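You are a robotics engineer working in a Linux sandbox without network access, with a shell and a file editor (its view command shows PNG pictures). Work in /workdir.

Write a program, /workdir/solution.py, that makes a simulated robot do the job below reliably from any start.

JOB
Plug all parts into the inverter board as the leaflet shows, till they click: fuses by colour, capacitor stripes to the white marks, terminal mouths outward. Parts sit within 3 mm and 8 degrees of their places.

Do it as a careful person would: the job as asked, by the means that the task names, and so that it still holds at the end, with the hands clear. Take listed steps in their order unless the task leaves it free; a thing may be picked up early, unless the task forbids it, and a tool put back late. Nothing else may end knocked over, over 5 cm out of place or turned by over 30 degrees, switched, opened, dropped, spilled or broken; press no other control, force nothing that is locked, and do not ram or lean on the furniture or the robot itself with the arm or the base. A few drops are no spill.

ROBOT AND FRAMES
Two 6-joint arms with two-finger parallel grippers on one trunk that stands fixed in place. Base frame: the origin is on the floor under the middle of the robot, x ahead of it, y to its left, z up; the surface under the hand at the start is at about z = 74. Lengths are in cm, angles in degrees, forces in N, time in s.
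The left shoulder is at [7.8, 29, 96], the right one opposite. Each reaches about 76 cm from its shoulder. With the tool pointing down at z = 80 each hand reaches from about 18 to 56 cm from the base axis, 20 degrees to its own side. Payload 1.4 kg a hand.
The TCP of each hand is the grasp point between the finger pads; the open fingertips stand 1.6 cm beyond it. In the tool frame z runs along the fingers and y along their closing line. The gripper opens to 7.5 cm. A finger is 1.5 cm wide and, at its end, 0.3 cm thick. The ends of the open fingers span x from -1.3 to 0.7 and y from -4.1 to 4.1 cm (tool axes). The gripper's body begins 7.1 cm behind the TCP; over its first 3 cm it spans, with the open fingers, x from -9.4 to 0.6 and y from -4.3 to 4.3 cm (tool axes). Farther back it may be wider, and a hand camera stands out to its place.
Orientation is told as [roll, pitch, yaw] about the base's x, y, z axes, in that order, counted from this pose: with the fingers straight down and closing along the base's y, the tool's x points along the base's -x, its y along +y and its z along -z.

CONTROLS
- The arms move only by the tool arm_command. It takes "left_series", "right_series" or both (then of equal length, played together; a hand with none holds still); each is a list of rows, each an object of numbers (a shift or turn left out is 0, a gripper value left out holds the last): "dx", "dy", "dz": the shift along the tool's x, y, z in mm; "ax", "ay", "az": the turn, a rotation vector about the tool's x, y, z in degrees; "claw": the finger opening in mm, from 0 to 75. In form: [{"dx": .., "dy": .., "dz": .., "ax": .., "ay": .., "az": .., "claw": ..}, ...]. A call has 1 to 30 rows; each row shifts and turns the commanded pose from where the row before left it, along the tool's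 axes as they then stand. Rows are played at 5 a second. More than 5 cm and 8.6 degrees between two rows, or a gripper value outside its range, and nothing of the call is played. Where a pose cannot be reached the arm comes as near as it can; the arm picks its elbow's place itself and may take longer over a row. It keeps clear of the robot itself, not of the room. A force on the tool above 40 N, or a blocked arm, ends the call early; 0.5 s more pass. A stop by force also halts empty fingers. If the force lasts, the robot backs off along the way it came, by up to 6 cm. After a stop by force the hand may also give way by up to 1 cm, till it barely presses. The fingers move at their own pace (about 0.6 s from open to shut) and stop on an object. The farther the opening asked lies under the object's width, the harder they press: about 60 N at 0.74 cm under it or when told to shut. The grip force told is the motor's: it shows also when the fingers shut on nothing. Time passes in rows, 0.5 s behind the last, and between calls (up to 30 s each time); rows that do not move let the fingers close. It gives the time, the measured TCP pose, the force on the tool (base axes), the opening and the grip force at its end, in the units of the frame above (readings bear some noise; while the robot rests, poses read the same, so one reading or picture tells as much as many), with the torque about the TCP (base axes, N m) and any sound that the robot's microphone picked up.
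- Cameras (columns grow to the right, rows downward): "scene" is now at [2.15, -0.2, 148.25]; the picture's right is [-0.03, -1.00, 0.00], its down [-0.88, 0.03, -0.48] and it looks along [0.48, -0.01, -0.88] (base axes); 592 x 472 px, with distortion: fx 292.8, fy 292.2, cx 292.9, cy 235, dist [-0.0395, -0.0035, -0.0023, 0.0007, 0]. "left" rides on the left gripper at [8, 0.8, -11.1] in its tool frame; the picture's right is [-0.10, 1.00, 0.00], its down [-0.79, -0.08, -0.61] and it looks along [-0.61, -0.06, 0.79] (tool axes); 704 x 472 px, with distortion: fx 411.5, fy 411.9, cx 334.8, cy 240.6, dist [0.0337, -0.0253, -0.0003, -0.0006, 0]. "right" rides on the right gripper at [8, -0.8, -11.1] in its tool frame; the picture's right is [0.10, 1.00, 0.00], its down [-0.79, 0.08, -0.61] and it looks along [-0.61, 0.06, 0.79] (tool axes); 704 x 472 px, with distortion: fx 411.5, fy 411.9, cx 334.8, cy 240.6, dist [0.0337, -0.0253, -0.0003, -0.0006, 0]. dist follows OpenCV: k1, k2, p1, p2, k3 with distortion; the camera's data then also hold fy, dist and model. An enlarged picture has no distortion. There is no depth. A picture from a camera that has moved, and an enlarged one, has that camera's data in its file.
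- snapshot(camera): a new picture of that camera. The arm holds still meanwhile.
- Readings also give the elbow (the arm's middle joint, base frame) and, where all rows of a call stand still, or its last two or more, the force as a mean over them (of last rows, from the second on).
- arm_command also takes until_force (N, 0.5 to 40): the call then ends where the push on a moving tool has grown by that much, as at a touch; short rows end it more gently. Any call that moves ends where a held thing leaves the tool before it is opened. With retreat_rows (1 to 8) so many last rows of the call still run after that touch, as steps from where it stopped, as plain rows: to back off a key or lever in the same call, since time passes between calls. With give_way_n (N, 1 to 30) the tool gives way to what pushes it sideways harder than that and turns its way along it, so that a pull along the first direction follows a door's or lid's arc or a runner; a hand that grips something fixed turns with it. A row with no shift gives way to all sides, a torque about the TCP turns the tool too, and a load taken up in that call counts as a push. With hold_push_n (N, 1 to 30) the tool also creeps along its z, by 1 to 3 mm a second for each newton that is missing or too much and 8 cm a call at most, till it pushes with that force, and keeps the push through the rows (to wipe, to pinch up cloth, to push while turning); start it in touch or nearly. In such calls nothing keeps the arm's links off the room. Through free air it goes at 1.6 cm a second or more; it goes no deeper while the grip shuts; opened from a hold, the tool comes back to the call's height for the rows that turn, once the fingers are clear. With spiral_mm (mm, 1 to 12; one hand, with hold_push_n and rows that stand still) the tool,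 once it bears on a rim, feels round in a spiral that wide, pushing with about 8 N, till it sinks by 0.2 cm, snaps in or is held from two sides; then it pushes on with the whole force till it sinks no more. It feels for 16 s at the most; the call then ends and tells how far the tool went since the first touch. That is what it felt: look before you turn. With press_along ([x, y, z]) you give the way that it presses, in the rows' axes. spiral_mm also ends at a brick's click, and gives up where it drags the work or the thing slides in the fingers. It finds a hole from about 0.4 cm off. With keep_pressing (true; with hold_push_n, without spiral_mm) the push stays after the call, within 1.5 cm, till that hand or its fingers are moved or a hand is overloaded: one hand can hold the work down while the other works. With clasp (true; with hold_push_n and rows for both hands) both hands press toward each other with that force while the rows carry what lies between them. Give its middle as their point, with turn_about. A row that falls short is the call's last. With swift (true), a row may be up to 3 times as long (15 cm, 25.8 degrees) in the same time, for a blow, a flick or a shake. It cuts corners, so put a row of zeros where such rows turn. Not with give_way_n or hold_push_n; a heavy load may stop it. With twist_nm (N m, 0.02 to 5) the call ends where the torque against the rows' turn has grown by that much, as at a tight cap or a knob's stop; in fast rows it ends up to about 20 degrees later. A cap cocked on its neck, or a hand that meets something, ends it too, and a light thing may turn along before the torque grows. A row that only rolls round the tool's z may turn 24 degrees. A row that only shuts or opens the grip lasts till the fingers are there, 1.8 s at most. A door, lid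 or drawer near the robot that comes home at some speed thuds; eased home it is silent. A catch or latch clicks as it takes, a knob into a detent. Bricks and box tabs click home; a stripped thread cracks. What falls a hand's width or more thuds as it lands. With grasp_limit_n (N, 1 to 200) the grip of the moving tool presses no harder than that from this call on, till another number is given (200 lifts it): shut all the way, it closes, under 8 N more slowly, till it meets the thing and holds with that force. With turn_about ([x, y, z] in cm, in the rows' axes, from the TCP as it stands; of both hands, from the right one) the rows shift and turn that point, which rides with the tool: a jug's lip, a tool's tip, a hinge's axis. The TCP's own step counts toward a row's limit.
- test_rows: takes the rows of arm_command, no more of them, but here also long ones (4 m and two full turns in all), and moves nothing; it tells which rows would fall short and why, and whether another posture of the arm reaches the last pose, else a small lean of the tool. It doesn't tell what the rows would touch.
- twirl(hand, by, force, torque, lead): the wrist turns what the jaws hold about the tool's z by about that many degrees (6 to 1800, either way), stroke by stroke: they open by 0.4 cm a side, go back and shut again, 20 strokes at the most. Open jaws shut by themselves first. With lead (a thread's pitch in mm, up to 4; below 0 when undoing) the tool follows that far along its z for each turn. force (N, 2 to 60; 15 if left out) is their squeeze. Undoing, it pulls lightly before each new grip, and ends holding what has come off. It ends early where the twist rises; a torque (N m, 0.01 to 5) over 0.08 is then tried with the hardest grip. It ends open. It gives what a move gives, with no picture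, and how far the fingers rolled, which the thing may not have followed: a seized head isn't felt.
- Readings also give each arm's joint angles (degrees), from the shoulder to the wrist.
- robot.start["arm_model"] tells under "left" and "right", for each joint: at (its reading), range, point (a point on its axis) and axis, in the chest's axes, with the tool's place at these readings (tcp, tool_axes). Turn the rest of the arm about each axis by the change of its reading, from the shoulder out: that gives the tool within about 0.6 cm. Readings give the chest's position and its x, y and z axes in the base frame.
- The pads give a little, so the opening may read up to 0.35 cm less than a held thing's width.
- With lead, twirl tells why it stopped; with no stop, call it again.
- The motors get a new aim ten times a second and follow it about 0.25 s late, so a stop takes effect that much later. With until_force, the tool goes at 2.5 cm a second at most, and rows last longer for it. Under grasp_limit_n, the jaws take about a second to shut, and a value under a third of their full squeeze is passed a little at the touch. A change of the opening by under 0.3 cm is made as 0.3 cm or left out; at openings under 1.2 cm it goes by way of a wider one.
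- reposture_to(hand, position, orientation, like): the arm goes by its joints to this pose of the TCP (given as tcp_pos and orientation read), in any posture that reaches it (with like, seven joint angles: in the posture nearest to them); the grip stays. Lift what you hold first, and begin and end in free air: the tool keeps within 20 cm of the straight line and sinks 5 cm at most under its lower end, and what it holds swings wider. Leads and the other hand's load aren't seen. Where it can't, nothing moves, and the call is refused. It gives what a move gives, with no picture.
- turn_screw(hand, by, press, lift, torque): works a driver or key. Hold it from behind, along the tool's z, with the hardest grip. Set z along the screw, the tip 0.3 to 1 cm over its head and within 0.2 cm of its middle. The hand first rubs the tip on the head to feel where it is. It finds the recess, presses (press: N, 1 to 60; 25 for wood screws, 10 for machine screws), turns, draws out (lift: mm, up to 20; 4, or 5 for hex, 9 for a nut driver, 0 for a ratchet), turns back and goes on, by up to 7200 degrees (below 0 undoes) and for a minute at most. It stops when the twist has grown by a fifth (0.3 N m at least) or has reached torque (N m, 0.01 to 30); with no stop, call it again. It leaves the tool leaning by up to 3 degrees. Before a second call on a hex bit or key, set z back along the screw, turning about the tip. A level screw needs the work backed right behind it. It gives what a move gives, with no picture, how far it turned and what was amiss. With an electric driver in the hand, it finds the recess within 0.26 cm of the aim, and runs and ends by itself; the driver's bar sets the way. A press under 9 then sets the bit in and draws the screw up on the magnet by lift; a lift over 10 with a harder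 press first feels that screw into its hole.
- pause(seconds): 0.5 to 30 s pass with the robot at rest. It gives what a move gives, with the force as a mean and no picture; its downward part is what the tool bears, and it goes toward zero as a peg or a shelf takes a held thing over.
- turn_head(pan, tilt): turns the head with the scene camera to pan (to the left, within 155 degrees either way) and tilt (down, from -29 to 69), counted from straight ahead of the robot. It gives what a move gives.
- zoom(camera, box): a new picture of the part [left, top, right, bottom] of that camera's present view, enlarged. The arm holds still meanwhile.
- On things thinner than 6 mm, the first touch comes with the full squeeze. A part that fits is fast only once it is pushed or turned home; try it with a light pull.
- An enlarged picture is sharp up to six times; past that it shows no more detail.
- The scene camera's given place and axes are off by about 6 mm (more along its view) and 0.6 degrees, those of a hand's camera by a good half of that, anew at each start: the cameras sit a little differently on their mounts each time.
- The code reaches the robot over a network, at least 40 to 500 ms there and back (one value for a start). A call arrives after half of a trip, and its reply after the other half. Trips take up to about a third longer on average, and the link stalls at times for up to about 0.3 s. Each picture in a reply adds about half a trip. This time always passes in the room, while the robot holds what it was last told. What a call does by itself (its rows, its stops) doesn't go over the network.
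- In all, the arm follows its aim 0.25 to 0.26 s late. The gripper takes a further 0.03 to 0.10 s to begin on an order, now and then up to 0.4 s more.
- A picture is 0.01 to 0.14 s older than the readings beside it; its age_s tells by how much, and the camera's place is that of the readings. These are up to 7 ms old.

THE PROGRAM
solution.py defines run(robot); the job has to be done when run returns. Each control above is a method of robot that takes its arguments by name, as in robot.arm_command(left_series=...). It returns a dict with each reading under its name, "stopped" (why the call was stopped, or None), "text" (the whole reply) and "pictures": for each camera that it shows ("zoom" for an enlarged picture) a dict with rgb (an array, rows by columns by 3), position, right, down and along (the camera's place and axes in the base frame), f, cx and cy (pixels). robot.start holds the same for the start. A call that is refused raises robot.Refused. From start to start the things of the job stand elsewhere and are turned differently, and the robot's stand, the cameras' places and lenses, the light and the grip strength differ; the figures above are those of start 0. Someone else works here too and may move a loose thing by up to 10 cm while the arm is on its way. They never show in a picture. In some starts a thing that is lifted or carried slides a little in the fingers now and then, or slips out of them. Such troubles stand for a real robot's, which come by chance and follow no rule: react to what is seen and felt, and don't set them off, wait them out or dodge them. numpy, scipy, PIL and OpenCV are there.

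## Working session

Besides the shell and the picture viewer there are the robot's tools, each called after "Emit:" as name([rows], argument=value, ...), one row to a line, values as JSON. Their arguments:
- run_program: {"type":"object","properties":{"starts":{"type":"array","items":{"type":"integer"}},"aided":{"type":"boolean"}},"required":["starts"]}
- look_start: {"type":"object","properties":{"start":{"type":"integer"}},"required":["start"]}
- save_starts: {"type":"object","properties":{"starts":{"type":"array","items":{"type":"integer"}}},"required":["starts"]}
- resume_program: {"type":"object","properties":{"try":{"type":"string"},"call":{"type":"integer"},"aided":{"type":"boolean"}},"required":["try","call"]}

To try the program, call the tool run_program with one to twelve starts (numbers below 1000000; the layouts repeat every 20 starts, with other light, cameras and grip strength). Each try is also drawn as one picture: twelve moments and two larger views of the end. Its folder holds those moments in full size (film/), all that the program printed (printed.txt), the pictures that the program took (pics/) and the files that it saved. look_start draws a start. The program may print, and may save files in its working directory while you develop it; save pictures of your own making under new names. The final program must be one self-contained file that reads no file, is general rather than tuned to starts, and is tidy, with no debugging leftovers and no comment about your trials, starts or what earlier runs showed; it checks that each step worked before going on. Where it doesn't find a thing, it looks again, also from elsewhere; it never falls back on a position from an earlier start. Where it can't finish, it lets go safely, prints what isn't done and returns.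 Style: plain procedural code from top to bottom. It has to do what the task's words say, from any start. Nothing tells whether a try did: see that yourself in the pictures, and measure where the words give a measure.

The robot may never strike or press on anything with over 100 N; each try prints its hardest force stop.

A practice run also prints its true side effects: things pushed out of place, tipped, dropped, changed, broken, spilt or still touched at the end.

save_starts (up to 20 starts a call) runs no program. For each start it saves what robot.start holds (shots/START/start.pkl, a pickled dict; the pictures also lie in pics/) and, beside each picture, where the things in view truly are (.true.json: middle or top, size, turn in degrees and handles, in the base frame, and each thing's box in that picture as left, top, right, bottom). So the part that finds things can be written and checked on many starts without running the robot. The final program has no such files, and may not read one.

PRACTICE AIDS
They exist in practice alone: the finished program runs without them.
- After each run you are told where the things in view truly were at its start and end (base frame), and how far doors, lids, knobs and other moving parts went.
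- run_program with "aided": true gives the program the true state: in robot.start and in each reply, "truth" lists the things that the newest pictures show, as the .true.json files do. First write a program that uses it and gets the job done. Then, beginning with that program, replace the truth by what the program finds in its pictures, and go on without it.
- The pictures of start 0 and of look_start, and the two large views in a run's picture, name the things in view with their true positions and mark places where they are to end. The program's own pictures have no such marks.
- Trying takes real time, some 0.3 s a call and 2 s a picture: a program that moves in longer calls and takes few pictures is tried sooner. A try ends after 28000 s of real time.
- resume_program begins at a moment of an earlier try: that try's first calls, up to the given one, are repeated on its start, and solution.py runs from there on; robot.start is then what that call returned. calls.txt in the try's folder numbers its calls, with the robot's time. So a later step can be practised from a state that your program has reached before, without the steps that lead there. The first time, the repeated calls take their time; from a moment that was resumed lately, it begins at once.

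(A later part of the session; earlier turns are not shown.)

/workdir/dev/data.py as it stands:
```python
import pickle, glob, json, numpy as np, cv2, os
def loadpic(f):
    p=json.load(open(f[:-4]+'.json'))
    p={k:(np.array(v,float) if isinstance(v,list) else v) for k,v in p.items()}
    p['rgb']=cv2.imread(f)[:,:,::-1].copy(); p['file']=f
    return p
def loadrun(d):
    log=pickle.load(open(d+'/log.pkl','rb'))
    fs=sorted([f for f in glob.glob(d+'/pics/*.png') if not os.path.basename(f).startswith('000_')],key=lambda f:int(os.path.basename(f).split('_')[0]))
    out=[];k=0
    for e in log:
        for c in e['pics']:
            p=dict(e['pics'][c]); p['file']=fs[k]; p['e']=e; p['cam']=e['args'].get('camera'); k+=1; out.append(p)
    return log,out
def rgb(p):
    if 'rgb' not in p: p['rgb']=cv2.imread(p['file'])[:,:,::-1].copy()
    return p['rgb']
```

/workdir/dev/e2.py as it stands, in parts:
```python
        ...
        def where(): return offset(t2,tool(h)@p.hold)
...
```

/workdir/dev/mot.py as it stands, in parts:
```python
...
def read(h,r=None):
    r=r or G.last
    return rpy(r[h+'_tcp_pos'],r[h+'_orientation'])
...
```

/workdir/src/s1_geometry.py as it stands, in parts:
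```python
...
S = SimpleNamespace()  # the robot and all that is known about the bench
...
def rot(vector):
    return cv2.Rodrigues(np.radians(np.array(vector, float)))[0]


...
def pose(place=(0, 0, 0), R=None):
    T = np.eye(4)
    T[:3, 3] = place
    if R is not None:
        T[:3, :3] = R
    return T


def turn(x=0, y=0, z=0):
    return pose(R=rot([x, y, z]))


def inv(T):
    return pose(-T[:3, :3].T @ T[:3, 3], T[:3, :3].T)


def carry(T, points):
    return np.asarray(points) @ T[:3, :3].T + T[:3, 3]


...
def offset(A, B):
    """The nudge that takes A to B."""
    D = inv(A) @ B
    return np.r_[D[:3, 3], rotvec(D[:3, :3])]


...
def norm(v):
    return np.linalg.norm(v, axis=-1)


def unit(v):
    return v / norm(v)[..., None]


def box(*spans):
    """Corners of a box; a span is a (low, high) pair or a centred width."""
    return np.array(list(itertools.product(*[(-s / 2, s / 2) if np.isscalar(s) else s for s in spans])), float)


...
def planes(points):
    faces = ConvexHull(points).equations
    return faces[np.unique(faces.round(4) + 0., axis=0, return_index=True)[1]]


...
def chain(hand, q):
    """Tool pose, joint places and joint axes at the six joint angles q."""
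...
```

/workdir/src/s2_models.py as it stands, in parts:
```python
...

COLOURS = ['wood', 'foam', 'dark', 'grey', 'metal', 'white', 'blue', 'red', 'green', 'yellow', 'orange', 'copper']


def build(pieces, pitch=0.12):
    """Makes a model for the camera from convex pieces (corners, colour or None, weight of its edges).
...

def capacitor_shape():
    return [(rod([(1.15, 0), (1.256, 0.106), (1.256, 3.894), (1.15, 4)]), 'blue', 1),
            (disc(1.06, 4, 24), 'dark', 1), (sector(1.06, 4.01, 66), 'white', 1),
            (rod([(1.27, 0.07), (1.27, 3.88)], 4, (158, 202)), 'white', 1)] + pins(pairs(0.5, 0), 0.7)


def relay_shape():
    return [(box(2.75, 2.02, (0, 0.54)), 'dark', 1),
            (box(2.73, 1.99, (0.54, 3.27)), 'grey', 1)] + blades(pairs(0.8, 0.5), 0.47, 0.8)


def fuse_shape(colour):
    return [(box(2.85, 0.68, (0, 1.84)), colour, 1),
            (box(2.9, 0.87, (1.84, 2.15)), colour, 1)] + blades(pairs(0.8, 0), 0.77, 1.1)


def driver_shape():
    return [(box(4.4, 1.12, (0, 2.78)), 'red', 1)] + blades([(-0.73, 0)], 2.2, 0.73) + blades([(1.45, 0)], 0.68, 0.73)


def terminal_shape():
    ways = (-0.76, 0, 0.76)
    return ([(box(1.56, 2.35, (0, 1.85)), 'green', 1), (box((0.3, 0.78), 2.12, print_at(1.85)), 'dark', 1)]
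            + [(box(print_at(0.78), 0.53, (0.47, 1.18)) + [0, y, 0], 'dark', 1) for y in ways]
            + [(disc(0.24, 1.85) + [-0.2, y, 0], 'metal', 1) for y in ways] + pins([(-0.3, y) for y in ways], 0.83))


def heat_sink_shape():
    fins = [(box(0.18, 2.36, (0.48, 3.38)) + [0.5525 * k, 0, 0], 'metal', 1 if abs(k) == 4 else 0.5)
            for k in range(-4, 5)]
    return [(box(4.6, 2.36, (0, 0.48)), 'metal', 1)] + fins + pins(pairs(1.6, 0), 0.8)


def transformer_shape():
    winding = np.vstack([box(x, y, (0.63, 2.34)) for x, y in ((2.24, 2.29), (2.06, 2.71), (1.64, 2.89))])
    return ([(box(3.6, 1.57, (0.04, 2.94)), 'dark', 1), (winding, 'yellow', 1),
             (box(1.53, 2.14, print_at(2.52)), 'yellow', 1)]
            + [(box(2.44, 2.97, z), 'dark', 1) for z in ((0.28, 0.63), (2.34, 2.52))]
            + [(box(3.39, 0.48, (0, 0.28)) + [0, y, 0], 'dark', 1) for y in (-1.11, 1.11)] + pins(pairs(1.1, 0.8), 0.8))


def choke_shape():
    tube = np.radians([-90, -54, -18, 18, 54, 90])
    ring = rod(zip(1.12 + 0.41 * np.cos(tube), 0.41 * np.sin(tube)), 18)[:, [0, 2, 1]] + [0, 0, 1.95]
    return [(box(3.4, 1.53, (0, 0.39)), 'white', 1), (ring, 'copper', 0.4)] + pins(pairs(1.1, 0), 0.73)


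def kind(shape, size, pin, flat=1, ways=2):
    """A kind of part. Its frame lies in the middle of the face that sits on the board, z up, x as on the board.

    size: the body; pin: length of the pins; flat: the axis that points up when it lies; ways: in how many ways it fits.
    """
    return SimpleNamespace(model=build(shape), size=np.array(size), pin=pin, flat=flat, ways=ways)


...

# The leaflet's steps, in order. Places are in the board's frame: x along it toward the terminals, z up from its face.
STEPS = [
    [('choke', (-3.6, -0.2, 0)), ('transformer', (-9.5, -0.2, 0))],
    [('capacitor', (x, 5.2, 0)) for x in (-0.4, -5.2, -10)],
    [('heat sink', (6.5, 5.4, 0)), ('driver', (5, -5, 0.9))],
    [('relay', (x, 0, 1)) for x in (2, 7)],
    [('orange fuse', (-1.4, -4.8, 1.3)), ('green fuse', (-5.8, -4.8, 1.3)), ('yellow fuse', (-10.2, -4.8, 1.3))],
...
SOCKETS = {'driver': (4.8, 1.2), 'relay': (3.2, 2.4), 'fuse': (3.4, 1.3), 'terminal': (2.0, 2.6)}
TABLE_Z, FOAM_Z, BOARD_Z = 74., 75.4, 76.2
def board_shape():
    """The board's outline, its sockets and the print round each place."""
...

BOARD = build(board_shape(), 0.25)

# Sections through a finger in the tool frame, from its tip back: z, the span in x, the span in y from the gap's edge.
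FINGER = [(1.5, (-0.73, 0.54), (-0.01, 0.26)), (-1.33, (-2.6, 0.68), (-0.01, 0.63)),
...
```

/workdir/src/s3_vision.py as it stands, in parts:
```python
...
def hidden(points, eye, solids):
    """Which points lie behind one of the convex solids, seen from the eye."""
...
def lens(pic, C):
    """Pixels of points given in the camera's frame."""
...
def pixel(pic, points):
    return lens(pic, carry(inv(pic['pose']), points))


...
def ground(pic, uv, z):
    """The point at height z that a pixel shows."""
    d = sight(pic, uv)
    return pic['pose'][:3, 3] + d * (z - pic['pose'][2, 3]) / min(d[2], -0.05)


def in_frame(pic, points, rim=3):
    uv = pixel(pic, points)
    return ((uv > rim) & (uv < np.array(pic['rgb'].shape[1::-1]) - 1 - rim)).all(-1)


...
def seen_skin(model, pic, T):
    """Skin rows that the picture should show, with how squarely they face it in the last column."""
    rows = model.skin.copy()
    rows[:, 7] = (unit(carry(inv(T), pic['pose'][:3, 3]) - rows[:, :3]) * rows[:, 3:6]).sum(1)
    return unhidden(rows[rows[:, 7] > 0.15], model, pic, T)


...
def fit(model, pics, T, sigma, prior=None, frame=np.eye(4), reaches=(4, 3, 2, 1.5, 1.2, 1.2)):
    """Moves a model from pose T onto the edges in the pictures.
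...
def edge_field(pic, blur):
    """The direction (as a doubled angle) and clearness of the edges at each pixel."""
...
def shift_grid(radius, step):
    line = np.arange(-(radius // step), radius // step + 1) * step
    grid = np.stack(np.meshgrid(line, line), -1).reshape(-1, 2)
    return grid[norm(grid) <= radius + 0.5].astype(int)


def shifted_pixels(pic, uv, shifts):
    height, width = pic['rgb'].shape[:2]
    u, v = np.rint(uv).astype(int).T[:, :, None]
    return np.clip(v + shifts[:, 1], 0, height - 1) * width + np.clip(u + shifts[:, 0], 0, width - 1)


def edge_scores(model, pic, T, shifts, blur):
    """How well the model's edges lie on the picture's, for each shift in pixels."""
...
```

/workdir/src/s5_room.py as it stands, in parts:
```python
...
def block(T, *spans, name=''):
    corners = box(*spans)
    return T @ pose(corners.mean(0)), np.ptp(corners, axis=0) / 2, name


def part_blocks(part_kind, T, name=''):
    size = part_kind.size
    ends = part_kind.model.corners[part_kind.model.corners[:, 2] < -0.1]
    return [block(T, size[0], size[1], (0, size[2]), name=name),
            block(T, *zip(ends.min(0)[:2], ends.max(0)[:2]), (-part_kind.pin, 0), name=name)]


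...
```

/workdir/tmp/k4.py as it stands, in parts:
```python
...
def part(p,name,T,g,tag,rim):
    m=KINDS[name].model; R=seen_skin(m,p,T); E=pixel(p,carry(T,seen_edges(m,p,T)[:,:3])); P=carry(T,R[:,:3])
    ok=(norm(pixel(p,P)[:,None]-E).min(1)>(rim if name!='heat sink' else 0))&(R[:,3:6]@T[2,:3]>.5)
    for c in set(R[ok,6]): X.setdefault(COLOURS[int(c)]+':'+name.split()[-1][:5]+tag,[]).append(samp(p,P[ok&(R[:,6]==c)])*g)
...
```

View /workdir/tmp/m.png

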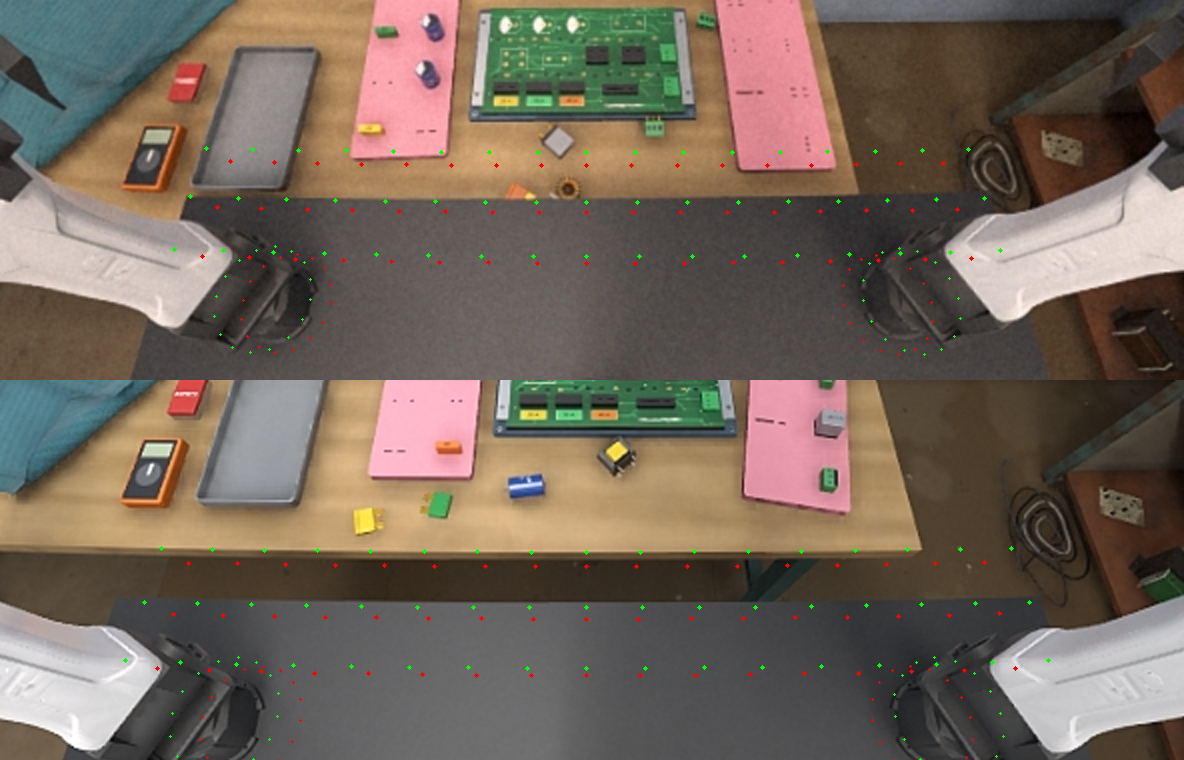

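```bash
cd /workdir && python3 - <<'E'
s=open('src/s2_models.py').read()
s=s.replace("""COLOURS = ['wood', 'foam', 'dark', 'grey', 'metal', 'white', 'blue', 'red', 'green', 'yellow', 'orange', 'copper']
""","""# The ranges of hue, saturation and value of each colour, in a light in which the bench's wood looks like WOOD.
WOOD = np.array([200, 170, 122], np.float32)
ANY_HUE = (-99, 399)
SHADES = {
    'wood': ((32, 41), (0.31, 0.49), (0.3, 1.3)),
    'foam': ((-23, -9), (0.22, 0.47), (0.4, 1.6)),
    'dark': (ANY_HUE, (0, 0.28), (0, 0.48)),
    'grey': (ANY_HUE, (0, 0.15), (0.4, 1.0)),
    'white': (ANY_HUE, (0, 0.2), (0.7, 2)),
    'blue': ((212, 245), (0.25, 1), (0.15, 2)),
    'red': ((-5, 8), (0.38, 0.8), (0.2, 0.85)),
    'green': ((118, 155), (0.35, 0.9), (0.25, 2)),
    'yellow': ((43, 68), (0.52, 1), (0.55, 2)),
    'orange': ((14, 32), (0.56, 1), (0.6, 2)),
    'copper': ((15, 38), (0.52, 1), (0.1, 0.65)),
}
COLOURS = list(SHADES)
""").replace("'metal'","'grey'")
s=s.replace("""    return [(box(4.4, 1.12, (0, 2.78)), 'red', 1)] +""","""    body = np.vstack([box(4.42 - 2 * inset, 1.14, (inset, 2.8 - inset)) for inset in (0.05,)]
                     + [box(4.42, 1.04, (0.1, 2.7)), box(4.22, 1.04, (0, 2.8))])
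    return [(box(4.4, 1.12, (0, 2.78)), 'red', 1)] +""") if 0 else s
s=s.replace("BOARD = build(board_shape(), 0.25)\n","BOARD = build(board_shape(), 0.25)\nFOAM = build([(box(12.4, 28, (-1.4, 0)), None, 1)], 0.3)\n")
open('src/s2_models.py','w').write(s)
E
cat > src/s7_find.py <<'E'


# ---------------------------------------------------------------- recognising parts

def colours_at(pic, points):
    points = points[in_frame(pic, points)]
    u, v = np.rint(pixel(pic, points[~hidden(points, pic['pose'][:3, 3], pic['hiders'])])).astype(int).T
    return pic['rgb'][v, u]


def balance(pics):
    """Sets a camera's white balance on the wood before and behind the board."""
    strips = carry(S.board, box(np.arange(-12, 12, 0.5), (-14, -13, -12, -11, 15, 16, 17), (TABLE_Z - BOARD_Z,)))
    wood = np.median(np.vstack([colours_at(pic, strips) for pic in pics] + [WOOD]), axis=0)
    S.balance[pics[0]['camera']] = WOOD / np.float32(wood)


def likeness(pic):
    """How well each pixel matches each colour, from 0 to 1 (colours by rows by columns)."""
    if 'like' not in pic:
        rgb = cv2.GaussianBlur(pic['rgb'].astype(np.float32), (0, 0), 0.8) * S.balance[pic['camera']] / 255
        hue, saturation, value = cv2.split(cv2.cvtColor(rgb, cv2.COLOR_RGB2HSV))
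        channels = ((hue + 60) % 360 - 60, 6), (saturation, 0.09), (value, 0.15)
        pic['like'] = np.array([np.clip(1 - np.max([np.maximum(low - x, x - high) / soft for (x, soft), (low, high)
                                                    in zip(channels, ranges)], axis=0), 0, 1)
                                for ranges in SHADES.values()])
        pic['bare'] = pic['like'][:2].max(0)
    return pic['like']


def colour_scores(kind, pic, T, shifts):
    """How well the part's colours lie on the picture's and end at its outline, for each shift in pixels."""
    skin = seen_skin(kind.model, pic, T)
    if len(skin) < 8:
        return np.zeros(len(shifts))
    skin = skin[::len(skin) // 160 + 1]
    like, colours = likeness(pic).reshape(len(COLOURS), -1), skin[:, 6].astype(int)
    i = shifted_pixels(pic, pixel(pic, carry(T, skin[:, :3])), shifts)
    sideways = skin[:, 3:6] @ T[2, :3] < 0.5
    inside = np.maximum(like[colours[:, None], i], 0.7 * sideways[:, None] * (1 - pic['bare'].ravel()[i]))
    weight = skin[:, 7] * np.where(sideways, 0.5, 1)
    w, t, h = kind.size
    hull = cv2.convexHull(pixel(pic, carry(T, box(w + 0.4, t + 0.4, (-0.2, h + 0.2)))).astype(np.float32))[:, 0]
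    rim = np.vstack([hull + (np.roll(hull, 1, 0) - hull) * share for share in np.arange(0.1, 1, 0.2)])
    spill = like[np.bincount(colours, weight).argmax(), shifted_pixels(pic, rim, shifts)].mean(0)
    return weight @ inside / weight.sum() - 0.5 * spill


def floor_at(point):
    """The height of the bench, a holder or the board under a point."""
    return max([TABLE_Z] + [T[2, 3] + half[2] for T, half, name in S.fixtures if name in ('holder', 'board')
                            and (abs(carry(inv(T), point)[:2]) < half[:2]).all()])


def middle(kind, T):
    return carry(T, [0, 0, kind.size[2] / 2])


def resting_poses(kind, point):
    """The poses in which a part can rest at a point, each with a small bonus if it is a likely one."""
    floor = floor_at(point)
    ups = [(0, 0, 0), (180, 0, 0), (90, 0, 0), (0, -90, 0)] + [(-90, 0, 0), (0, 90, 0)] * (kind.ways == 1)
    ups = [turn(*up) for up in ups]
    if kind is KINDS['capacitor']:
        ups += [turn(y=-90) @ turn(z=roll) for roll in (45, 135, 225, 315)]
    for up in ups:
        stuck = up[2, 2] > 0.9 and abs(floor - FOAM_Z) < 0.1
        T = up @ pose([0, 0, -kind.size[2] / 2])
        height = floor + (kind.size[2] / 2 if stuck else -carry(T, kind.model.corners)[:, 2].min())
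        halved = abs(up[2, 2]) > 0.9 and kind.flat == 1
        for yaw in np.arange(-90, 90 if halved else 270, 15):
            level = pose([*point[:2], height], S.board[:3, :3] @ rot([0, 0, yaw]))
            yield level @ T, 0.04 * (stuck or up[2, kind.flat] > 0.9)


def rate(kind, pics, T, sigma, prior=None, reaches=(6, 4, 3, 2, 1.5, 1.2)):
    """Fits a part from pose T. Returns how well it then matches the pictures (about 1 at best) and its pose."""
    frame = inv(T) @ pose(middle(kind, T))
    T, _, quality = fit(kind.model, pics, T, sigma, prior, frame, reaches)
    return quality + 0.5 * np.mean([colour_scores(kind, pic, T, np.zeros((1, 2), int))[0] for pic in pics]), T


def locate(kind, pic, point, radius):
    """Looks for a resting part of one kind round a point. Returns its best match and pose."""
    scale = pic['f'] / norm(pic['pose'][:3, 3] - point)
    step = max(2, round(0.25 * scale))
    shifts, found = shift_grid(radius * scale, step), []
    for T, bonus in resting_poses(kind, point):
        uv = pixel(pic, middle(kind, T))
        scores = colour_scores(kind, pic, T, shifts)
        if scores.max() > 0.25:
            scores += edge_scores(kind.model, pic, T, shifts, step / 2)
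        slide = ground(pic, uv + shifts[scores.argmax()], middle(kind, T)[2]) - middle(kind, T)
        found.append((scores.max() + bonus, bonus, pose(slide) @ T))
    best = (0, None)
    for _, bonus, T in sorted(found, key=lambda f: -f[0])[:5]:
        score, T = rate(kind, [pic], T, [0.6, 0.6, 0.15, 6, 6, 12])
        best = max(best, (score + bonus, T), key=lambda b: b[0])
    return best


# ---------------------------------------------------------------- surveying the bench
# The plan is a view from above, with x along its rows and y along its columns.

PLAN_STEP = 0.2
PLAN = box(np.arange(12, 88, PLAN_STEP), np.arange(-54, 66, PLAN_STEP), (75.,)).reshape(380, 600, 3)


def plan_of(pics, layer):
    """One layer of each picture, laid together on the plan; not a number where no picture reaches."""
    plan = np.full(PLAN.shape[:2], np.nan, np.float32)
    for pic in pics:
        likeness(pic)
        seen = in_frame(pic, PLAN, 6) & ((PLAN - pic['pose'][:3, 3]) @ pic['pose'][:3, 2] > 5)
        plan[seen] = cv2.remap(layer(pic), pixel(pic, PLAN).astype(np.float32), None, cv2.INTER_LINEAR)[seen]
    return plan


def shaped(mask, operation, size):
    brush = cv2.getStructuringElement(cv2.MORPH_ELLIPSE, (int(size / PLAN_STEP) | 1,) * 2)
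    return cv2.morphologyEx(mask.astype(np.uint8), operation, brush) > 0


def patches(mask, least):
    """The plan's points of each patch of at least so many square cm, the largest first."""
    _, labels, stats, _ = cv2.connectedComponentsWithStats(mask.astype(np.uint8))
    return [PLAN[labels == k] for k in np.argsort(-stats[:, 4]) if k and stats[k, 4] * PLAN_STEP ** 2 > least]


def covered(points):
    """The part of the plan that lies within the outline of these points."""
    cells = np.rint((points[:, :2] - PLAN[0, 0, :2])[:, ::-1] / PLAN_STEP).astype(np.int32)
    return cv2.fillConvexPoly(np.zeros(PLAN.shape[:2], np.uint8), cv2.convexHull(cells), 1) > 0


def shadow(solid, margin=0.):
    """The part of the plan that a box covers, seen from the scene camera."""
    T, half, _ = solid
    rays = carry(T, box(*(2 * (half + [margin, margin, 0])))) - S.lens['scene']['pose'][:3, 3]
    return covered(S.lens['scene']['pose'][:3, 3] + rays * (PLAN[0, 0, 2] - S.lens['scene']['pose'][2, 3]) / rays[:, 2:])


def rectangle(points, z):
    """The pose and the sides of the smallest rectangle round the points; its y is the longer side."""
    place, sides, angle = cv2.minAreaRect(points[:, :2].astype(np.float32))
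    return pose([*place, z], rot([0, 0, angle + 90 * (sides[0] > sides[1])])), sorted(sides)


def map_fixtures(pics):
    """Makes obstacles of the bench, the robot's stand, the board, the holders, the leaflet and other large things."""
    bare = plan_of(pics, lambda pic: pic['bare']) > 0.5
    foam = plan_of(pics, lambda pic: pic['like'][1]) > 0.5
    S.fixtures = [block(np.eye(4), (0, 200), 400, (0, TABLE_Z), name='bench'), STAND,
                  block(S.board, 30.4, 17.8, (-2.2, -0.9), name='base'),
                  block(S.board, 27, 16, (-2.2, 0), name='board')]
    S.fixtures += [block(S.board @ pose([x, 0, 0]), 1.5, 14, (-1, 0.3), name='clamp') for x in (-13.95, 13.95)]
    S.fixtures += [block(S.board @ pose([x, y, 0]), *SOCKETS[name.split()[-1]], (0, z), name='socket')
                   for name, (x, y, z) in itertools.chain(*STEPS) if z]
    for points in patches(shaped(foam, cv2.MORPH_CLOSE, 2), 150):
        T = fit(FOAM, pics, rectangle(points, FOAM_Z)[0], [1, 1, 0.02, 0.1, 0.1, 3], reaches=(6, 5, 4, 3, 2, 1.5))[0]
        S.fixtures.append(block(T, 12.4, 28, (-1.4, 0), name='holder'))
    S.bench = covered(patches(shaped(bare, cv2.MORPH_OPEN, 0.6), 0)[0])
    S.taken = shadow(S.fixtures[2], 0.15) | shadow(S.fixtures[3])
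    large = shaped(shaped(S.bench & ~bare & ~S.taken, cv2.MORPH_CLOSE, 0.6), cv2.MORPH_OPEN, 5.6)
    for points in patches(large, 40):
        outline = cv2.convexHull(points[:, :2].astype(np.float32))[:, 0]
        if outline[:, 0].min() > S.board[0, 3] + 10 and abs(outline[:, 1].mean() - S.board[1, 3]) < 25:
            add_leaflet(outline)
        else:
            T, sides = rectangle(points, TABLE_Z)
            S.fixtures += [block(T, *sides, (0, 2.4), name='thing')] * (sides[1] < 30)
        S.taken |= shaped(covered(points), cv2.MORPH_DILATE, 1)


def add_leaflet(outline):
    """The leaflet stands on that edge of its patch which faces the robot."""
    ends = np.roll(outline, 1, 0)
    k = ((norm(ends - outline)) * ((outline + ends)[:, 0] / 2 < outline[:, 0].min() + 8)).argmax()
    along = unit(ends[k] - outline[k]) * np.sign(ends[k, 1] - outline[k, 1])
    foot = pose([*outline[k], TABLE_Z], np.c_[[along[1], -along[0], 0], [*along, 0], [0, 0, 1]])
    x, y, _ = carry(inv(foot), np.c_[outline, outline[:, 0]]).T
    S.fixtures.append(block(foot @ pose([0.8, 0, 0]) @ turn(y=10), (0, 14), (y[x < 4].min(), y[x < 4].max()), (0, 29),
                            name='leaflet'))


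def spots(pics):
    """Points of the plan where something small lies: neither wood nor foam, or a change on the board."""
    thing = plan_of(pics, lambda pic: 1 - pic['bare']) * (shaped(S.bench, cv2.MORPH_DILATE, 1) & ~S.taken)
    strength = cv2.GaussianBlur(np.nan_to_num(thing).astype(np.float32), (0, 0), 0.75 / PLAN_STEP)
    points = []
    while strength.max() > 0.42 and len(points) < 40:
        points.append(PLAN.reshape(-1, 3)[strength.argmax()])
        strength[norm(PLAN - points[-1]) < 2.4] = 0
    return points


def likely_kinds(pic, point):
    """The names of the kinds whose colours show round a point."""
    patch = point + box(*[np.linspace(-1.5, 1.5, 15)] * 2, (0,))
    u, v = np.rint(pixel(pic, patch[in_frame(pic, patch)])).astype(int).T
    shares = likeness(pic)[:, v, u].sum(1) / len(patch)
    return [name for name, kind in KINDS.items() if shares[COLOURS.index(kind.colour)] > 0.045]
E
python3 - <<'E'
s=open('/workdir/src/s2_models.py').read()
a=s.index('def kind(');b=s.index("# The leaflet's steps")
s=s[:a]+'''def kind(shape, colour, size, pin, flat=1, ways=2, faces=None):
    """A kind of part. Its frame lies in the middle of the face that sits on the board, z up, x as on the board.

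    size: the body; pin: length of the pins; flat: the axis that points up when it lies; ways: 2 if a half turn about z
    leaves it alike; faces: the boxes within which fingers that close along x or along y find a hold.
    """
    whole = (size[0], size[1], (0, size[2]))
    return SimpleNamespace(model=build(shape), colour=colour, size=np.array(size), pin=pin, flat=flat, ways=ways,
                           faces=[box(*face) for face in faces or (whole, whole)])


KINDS = {
    'choke': kind(choke_shape(), 'copper', (3.4, 1.56, 3.5), 0.73, faces=((3.4, 1.5, (0, 2.3)), (2.4, 1.1, (0.5, 3.4)))),
    'transformer': kind(transformer_shape(), 'yellow', (3.6, 3.0, 2.95), 0.8,
                        faces=((3.6, 1.6, (0, 2.95)), (2.4, 3.0, (0.3, 2.5)))),
    'capacitor': kind(capacitor_shape(), 'blue', (2.5, 2.5, 4.0), 0.7, flat=0, ways=1,
                      faces=((2.5, 1.0, (0, 4)), (1.0, 2.5, (0, 4)))),
    'driver': kind(driver_shape(), 'red', (4.4, 1.16, 2.8), 0.73, ways=1),
    'heat sink': kind(heat_sink_shape(), 'grey', (4.6, 2.4, 3.4), 0.8),
    'relay': kind(relay_shape(), 'grey', (2.78, 2.05, 3.3), 0.8),
    'yellow fuse': kind(fuse_shape('yellow'), 'yellow', (2.9, 0.86, 2.17), 1.1),
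    'green fuse': kind(fuse_shape('green'), 'green', (2.9, 0.86, 2.17), 1.1),
    'orange fuse': kind(fuse_shape('orange'), 'orange', (2.9, 0.86, 2.17), 1.1),
    'terminal': kind(terminal_shape(), 'green', (1.58, 2.38, 1.87), 0.83, flat=0, ways=1),
}

'''+s[b:]
open('/workdir/src/s2_models.py','w').write(s)
s=open('/workdir/src/s5_room.py').read()
s=s.replace('''def part_blocks(''','''STAND = block(np.eye(4), (-20, 15.6), 84, (85, 89.5), name='stand')


def part_blocks(''')
open('/workdir/src/s5_room.py','w').write(s)
E
cat > tmp/d1.py <<'E'
exec(open('/workdir/dev/lib.py').read())
import time
D=pickle.load(open('tmp/surv.pkl','rb')); ims=[]
for s,d in D.items():
    S.board=d['board']; S.balance={}; S.lens={'scene':d['whole']}; S.parts=[]; t=time.time()
    balance([d['whole']]); map_fixtures(d['tiles']); P=spots(d['tiles'])
    im=np.dstack([np.nan_to_num(plan_of(d['tiles'],lambda p:p['rgb'][:,:,c].astype(np.float32))) for c in (2,1,0)]).astype(np.uint8)
    cell=lambda p:tuple(int(v) for v in ((p[:2]-PLAN[0,0,:2])/PLAN_STEP)[::-1])
    for T,h,n in S.fixtures:
        if n in('holder','thing','leaflet','base'): cv2.polylines(im,[np.array([cell(carry(T,h*[a,b,-1])) for a,b in((1,1),(1,-1),(-1,-1),(-1,1))])],1,(255,0,0),1)
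    for p in P: cv2.circle(im,cell(p),3,(0,0,255),-1)
    im[~S.bench]//=2
    miss=[n for n,_,T,_ in d['parts'] if min(norm((middle(KINDS[n],T)-p)[:2]) for p in P)>1.8]
    print(s,len(P),'missed',miss,'%.1fs'%(time.time()-t)); ims.append(cv2.resize(im[::-1,::-1],None,fx=.7,fy=.7,interpolation=cv2.INTER_AREA))
    for p in d['tiles']: [p.pop(k) for k in list(p) if k in('like','bare','log')]
cv2.imwrite('tmp/m.png',np.vstack([np.hstack(ims[i:i+3]) for i in (0,3,7)]))
E
rm -f tmp/m.png; python3 tmp/d1.py
```

```text
0 40 missed ['relay'] 2.0s
3 40 missed ['capacitor', 'choke'] 1.6s
4 40 missed ['relay'] 1.4s
6 40 missed ['capacitor', 'choke'] 1.3s
7 40 missed ['relay'] 1.3s
8 40 missed [] 1.2s
9 40 missed ['capacitor', 'choke', 'yellow fuse'] 1.3s
11 40 missed ['heat sink'] 1.4s
13 40 missed ['capacitor', 'choke', 'terminal'] 1.2s
14 40 missed ['capacitor', 'choke', 'yellow fuse'] 1.2s
```

View /workdir/tmp/m.png

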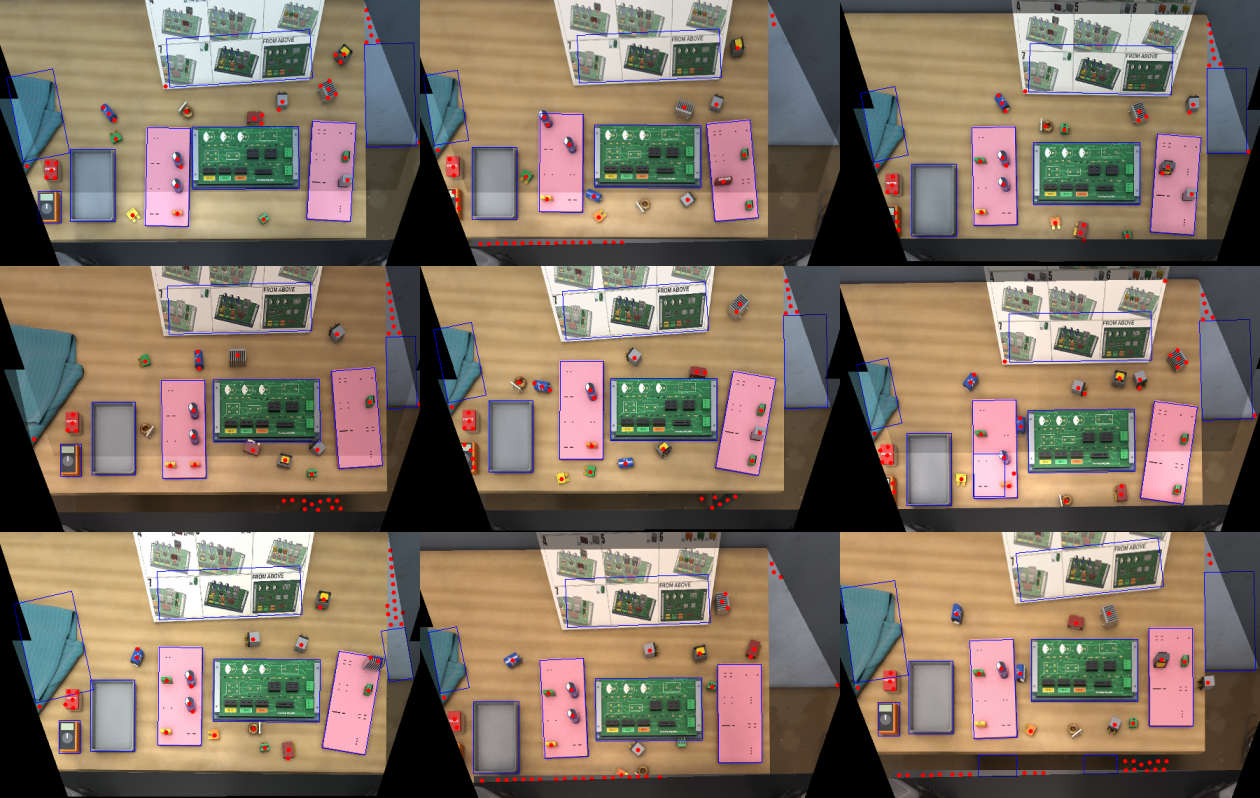

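```bash
cd /workdir && python3 - <<'E'
s=open('src/s2_models.py').read()
s=s.replace("'foam': ((-23, -9), (0.22, 0.47), (0.4, 1.6))","'foam': ((-38, -9), (0.17, 0.47), (0.5, 1.8))")
open('src/s2_models.py','w').write(s)
s=open('src/s7_find.py').read()
s=s.replace("""    S.bench = covered(patches(shaped(bare, cv2.MORPH_OPEN, 0.6), 0)[0])
""","""    lit = plan_of([S.lens['scene']], lambda pic: pic['bare'] * pic['rgb'][..., 0]) * S.balance['scene'][0] > 125
    S.bench = covered(patches(shaped(lit, cv2.MORPH_OPEN, 0.6), 0)[0])
""")
s=s.replace("""    thing = plan_of(pics, lambda pic: 1 - pic['bare']) * (shaped(S.bench, cv2.MORPH_DILATE, 1) & ~S.taken)
""","""    thing = plan_of(pics, lambda pic: np.maximum(1 - pic['bare'], norm(edge_field(pic, 0.5)).reshape(pic['bare'].shape)))
    thing *= S.bench & ~S.taken
""")
open('src/s7_find.py','w').write(s)
E
sed -i 's/^    for p in d\[.tiles.\]: \[p.pop.*/    for p in d["tiles"]: [p.pop(k) for k in list(p) if k in("like","bare","log") or type(k)!=str]/' tmp/d1.py; rm -f tmp/m.png; python3 tmp/d1.py
```

```text
0 40 missed [] 2.4s
3 40 missed [] 2.0s
4 40 missed ['relay'] 2.0s
6 40 missed [] 2.0s
7 40 missed [] 2.0s
8 40 missed ['orange fuse', 'terminal'] 1.9s
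9 40 missed [] 2.0s
11 40 missed [] 2.0s
13 40 missed [] 1.9s
14 40 missed [] 1.9s
```

View /workdir/tmp/m.png

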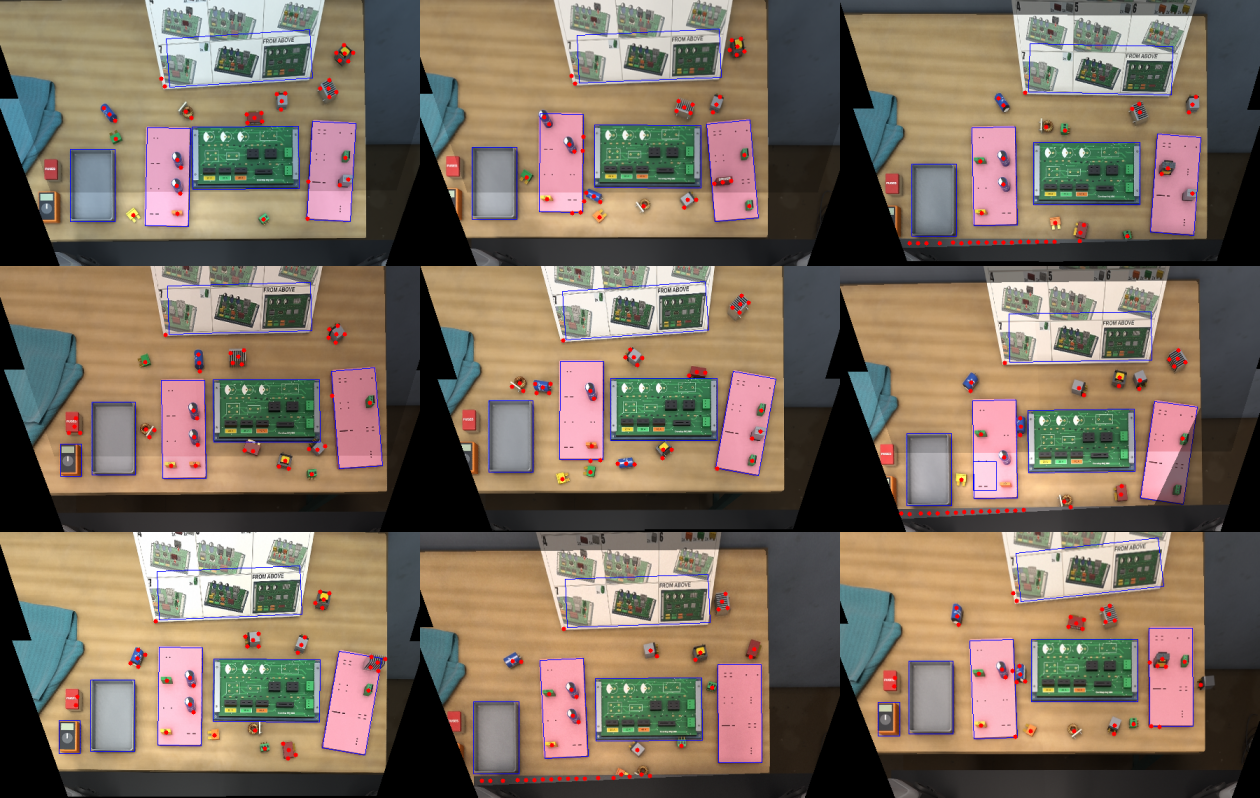

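```bash
cd /workdir && python3 - <<'E'
s=open('src/s7_find.py').read()
s=s.replace("""        pic['bare'] = pic['like'][:2].max(0)
""","""        pic['like'][1][(pic['rgb'][..., 0] > 248) & (rgb[..., 2] > 1.03 * rgb[..., 1]) & (saturation < 0.4)] = 1  # glare
        pic['bare'] = pic['like'][:2].max(0)
""")
s=s.replace("S.bench = covered(patches(shaped(lit, cv2.MORPH_OPEN, 0.6), 0)[0])","S.bench = covered(np.vstack(patches(shaped(lit, cv2.MORPH_OPEN, 0.6), 120)))")
a=s.index("    strength = cv2.Gaus");b=s.index("def likely_kinds")
s=s[:a]+'''    strength = cv2.GaussianBlur(np.nan_to_num(thing), (0, 0), 0.8 / PLAN_STEP)
    peaks = (strength > 0.45) & (strength == cv2.dilate(strength, np.ones((11, 11))))
    return PLAN[peaks][np.argsort(-strength[peaks])]


'''+s[b:]
s=s.replace("    thing *= S.bench & ~S.taken\n","    thing *= S.bench & ~S.taken & ~(shadow(STAND, 0.5) if pics[0]['camera'] == 'scene' else S.taken)\n")
s=s.replace("cv2.MORPH_OPEN, 5.6)\n    for points in patches(large, 40)","cv2.MORPH_OPEN, 5.2)\n    for points in patches(large, 38)")
open('src/s7_find.py','w').write(s)
E
cat > tmp/d2.py <<'E'
exec(open('/workdir/dev/lib.py').read())
import time
D=pickle.load(open('tmp/surv.pkl','rb')); ims=[]
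for s,d in D.items():
    if str(s) not in sys.argv[1:]: continue
    S.board=d['board']; S.balance={}; S.lens={'scene':d['whole']}; S.parts=[]; t=time.time()
    balance([d['whole']]); map_fixtures(d['tiles']); P=spots(d['tiles']); out=[]
    for p in d['tiles']: p['hiders']=[planes(carry(T,box(*(2*h-.1)))) for T,h,n in S.fixtures if n in('holder','board','base','stand')]
    hit=set()
    for pt in P:
        pic=max(d['tiles'],key=lambda p:-abs((pixel(p,pt)-[296,236])/[296,236]).max())
        R=sorted([(*locate(KINDS[n],pic,pt,1.8),n) for n in likely_kinds(pic,pt)],key=lambda r:-r[0])
        n,_,T,_=min(d['parts'],key=lambda x:norm((middle(KINDS[x[0]],x[2])-pt)[:2])); true=norm((middle(KINDS[n],T)-pt)[:2])<2.8
        if R and true and R[0][2]==n:
            e=offset(T,R[0][1]); ang=norm(e[3:]); hit.add(id(T))
            out.append('%s %.2f/%.2f'%(n[:4],R[0][0],R[1][0] if len(R)>1 else 0)+(' ERR %s'%e.round(1) if norm(e[:3])>.4 or ang>10 else ''))
        elif R: out.append('**%s@%s %s %.2f'%(n if true else 'none',pt[:2].round(),R[0][2],R[0][0]))
    print(s,len(P),'%.0fs'%(time.time()-t),'; '.join(out),'MISSED',[x[0] for x in d['parts'] if id(x[2]) not in hit])
    for p in d["tiles"]: [p.pop(k) for k in list(p) if k in("like","bare","log") or type(k)!=str]
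E
export OMP_NUM_THREADS=1; (python3 tmp/d2.py 0 3 4 6 7 > tmp/a.txt 2>&1 & python3 tmp/d2.py 8 9 11 13 14 > tmp/b.txt 2>&1; wait); cat tmp/a.txt tmp/b.txt
```

```text
0 15 25s tran 1.07/0.94; heat 0.92/0.76; driv 1.13/0.66; rela 1.11/0.64; gree 1.08/0.78; capa 1.17/0.53; yell 1.16/0.48; capa 1.04/0.69; capa 1.04/0.68; term 1.00/0.78; term 1.01/0.75 ERR [ -0.   -0.1   0.    1.1   4.4 179.5]; chok 1.02/0.67; rela 1.06/0.51; oran 1.00/0.37; **none@[63. 19.] heat sink 0.66 MISSED []
3 17 35s tran 0.98/0.94; heat 0.97/0.74; rela 1.19/0.71; rela 1.12/0.72; gree 1.06/0.90; capa 1.07/0.45 ERR [-0.1  1.7  1.5 91.8  0.   1. ]; capa 1.06/0.70; driv 0.98/0.61; capa 1.05/0.70; oran 1.01/0.56; term 1.01/0.82; term 1.03/0.84; yell 0.93/0.67; chok 0.94/0.60 ERR [ 0.  -0.3  0.2 -9.8 -0.7 -1.3]; **none@[64. 22.] heat sink 0.68; **none@[27. 20.] heat sink 0.58; **none@[49. 19.] driver 1.02 MISSED []
4 15 31s heat 0.98/0.83; rela 1.19/0.62; driv 1.17/0.79; tran 1.14/0.85; capa 1.19/0.62; capa 1.11/0.64; oran 1.21/0.42; capa 1.08/0.66; term 1.03/0.85 ERR [ 0.4 -0.3 -0.   2.3 -0.6 93.9]; chok 1.05/0.72; term 1.05/0.74; rela 1.07/0.50; gree 1.03/0.66; yell 0.99/0.70; **none@[62. 13.] relay 0.66 MISSED []
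6 18 28s heat 1.10/0.76; **none@[ 69. -30.] relay 1.18; tran 1.01/0.88; **none@[42. 45.] driver 0.49; driv 0.91/0.00; gree 1.09/0.91; rela 1.11/0.72 ERR [ 0.3 -0.5  0.1 -6.2 -2.7  0.1]; capa 1.18/0.59; capa 1.09/0.64; term 1.08/0.89; capa 1.06/0.65; term 1.09/0.76; chok 0.98/0.71; yell 0.94/0.69; oran 1.00/0.46; **none@[68. 19.] relay 0.69; **none@[ 51. -29.] driver 1.02; **none@[ 40. -30.] driver 1.02 MISSED []
7 15 29s heat 0.98/0.93; rela 1.21/0.65; capa 1.19/0.51; capa 1.08/0.51; driv 1.16/0.59 ERR [ -0.   -0.2   3.  179.7   0.4  -0.6]; tran 0.98/0.87; yell 1.14/0.50; capa 1.07/0.66 ERR [ 0.  -0.   0.1 -0.2  0.1 10.5]; gree 1.10/0.93; chok 1.00/0.75; term 1.08/0.78; term 1.06/0.75; rela 0.76/0.52 ERR [  2.1   0.3   1.4   0.1 -90.2   0.2]; oran 1.03/0.38; **none@[67. 25.] relay 0.65 MISSED []
8 15 34s heat 1.01/0.81; rela 1.15/0.68; driv 1.13/0.57; rela 1.13/0.62; tran 1.06/0.95; capa 1.16/0.56; capa 1.11/0.59 ERR [ 0.   1.7  1.8 92.   1.8 -1.4]; yell 1.12/0.49; capa 1.06/0.73; term 1.05/0.77; term 1.07/0.82; gree 1.05/0.64; chok 1.04/0.72; **none@[60. 19.] heat sink 0.70; oran 0.77/0.50 MISSED []
9 23 34s heat 0.97/0.92; rela 1.17/0.65; **none@[ 61. -25.] transformer 1.07; **none@[39. 46.] driver 0.54; rela 1.15/0.83; capa 1.12/0.73; gree 1.08/0.92; capa 1.15/0.55 ERR [  0.   -1.8   1.7 -88.9   0.3   2.1]; driv 1.17/0.00; term 1.07/0.89; oran 1.11/0.61; capa 1.07/0.65; term 1.07/0.91; chok 0.98/0.71; yell 1.04/0.73; **none@[67.  9.] heat sink 0.68; **none@[ 30. -30.] driver 0.41; **none@[ 47. -29.] driver 1.00; **none@[ 51. -29.] driver 1.00; **none@[ 40. -29.] driver 1.01; **none@[ 55. -29.] driver 0.51; **none@[ 36. -29.] driver 1.02; **none@[26. 12.] driver 0.96 MISSED []
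11 16 29s tran 1.12/0.96; **heat sink@[ 51. -42.] relay 0.84; rela 1.18/0.71; driv 1.15/0.44; capa 1.22/0.57; rela 1.23/0.78; capa 1.08/0.75; oran 1.12/0.62; capa 1.06/0.74; term 1.08/0.78; term 1.13/0.83; **none@[39. 44.] driver 0.59; gree 1.06/0.66; chok 1.03/0.70; yell 0.97/0.68; **none@[63. 21.] relay 0.71 MISSED ['heat sink']
13 15 28s heat 0.94/0.88; capa 1.09/0.57; driv 1.13/0.51; rela 1.12/0.74; tran 0.99/0.88; rela 1.11/0.73; term 1.02/0.87 ERR [   0.1    1.2    0.8    0.4  140.  -111.7]; capa 1.05/0.66; capa 1.06/0.64; gree 1.02/0.67; yell 0.99/0.70; term 1.09/0.73 ERR [   0.2    0.     1.3   -5.6 -143.8    1.9]; **none@[60. 25.] relay 0.62; chok 0.95/0.59; **none@[24. 18.] driver 0.45 MISSED ['orange fuse']
14 21 34s driv 1.08/0.00; capa 1.07/0.62 ERR [ 0.3  2.1  1.3 92.8 -1.4 -0.6]; **heat sink@[ 65. -11.] relay 0.94; capa 1.19/0.59; tran 1.10/0.91; rela 1.19/0.86; oran 1.01/0.49; capa 1.03/0.68; term 1.00/0.82; term 1.03/0.81 ERR [ -0.   -0.   -0.    0.5   1.2 179. ]; gree 1.02/0.66; **none@[44. 50.] driver 0.63; yell 0.92/0.66; rela 1.19/0.71; chok 0.87/0.70; **none@[68. 15.] heat sink 0.68; **none@[ 33. -23.] driver 0.39; **none@[30. 16.] relay 0.65; **none@[ 57. -22.] driver 0.83; **none@[ 43. -22.] driver 0.95; **none@[29. 22.] driver 0.48 MISSED ['heat sink']
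```

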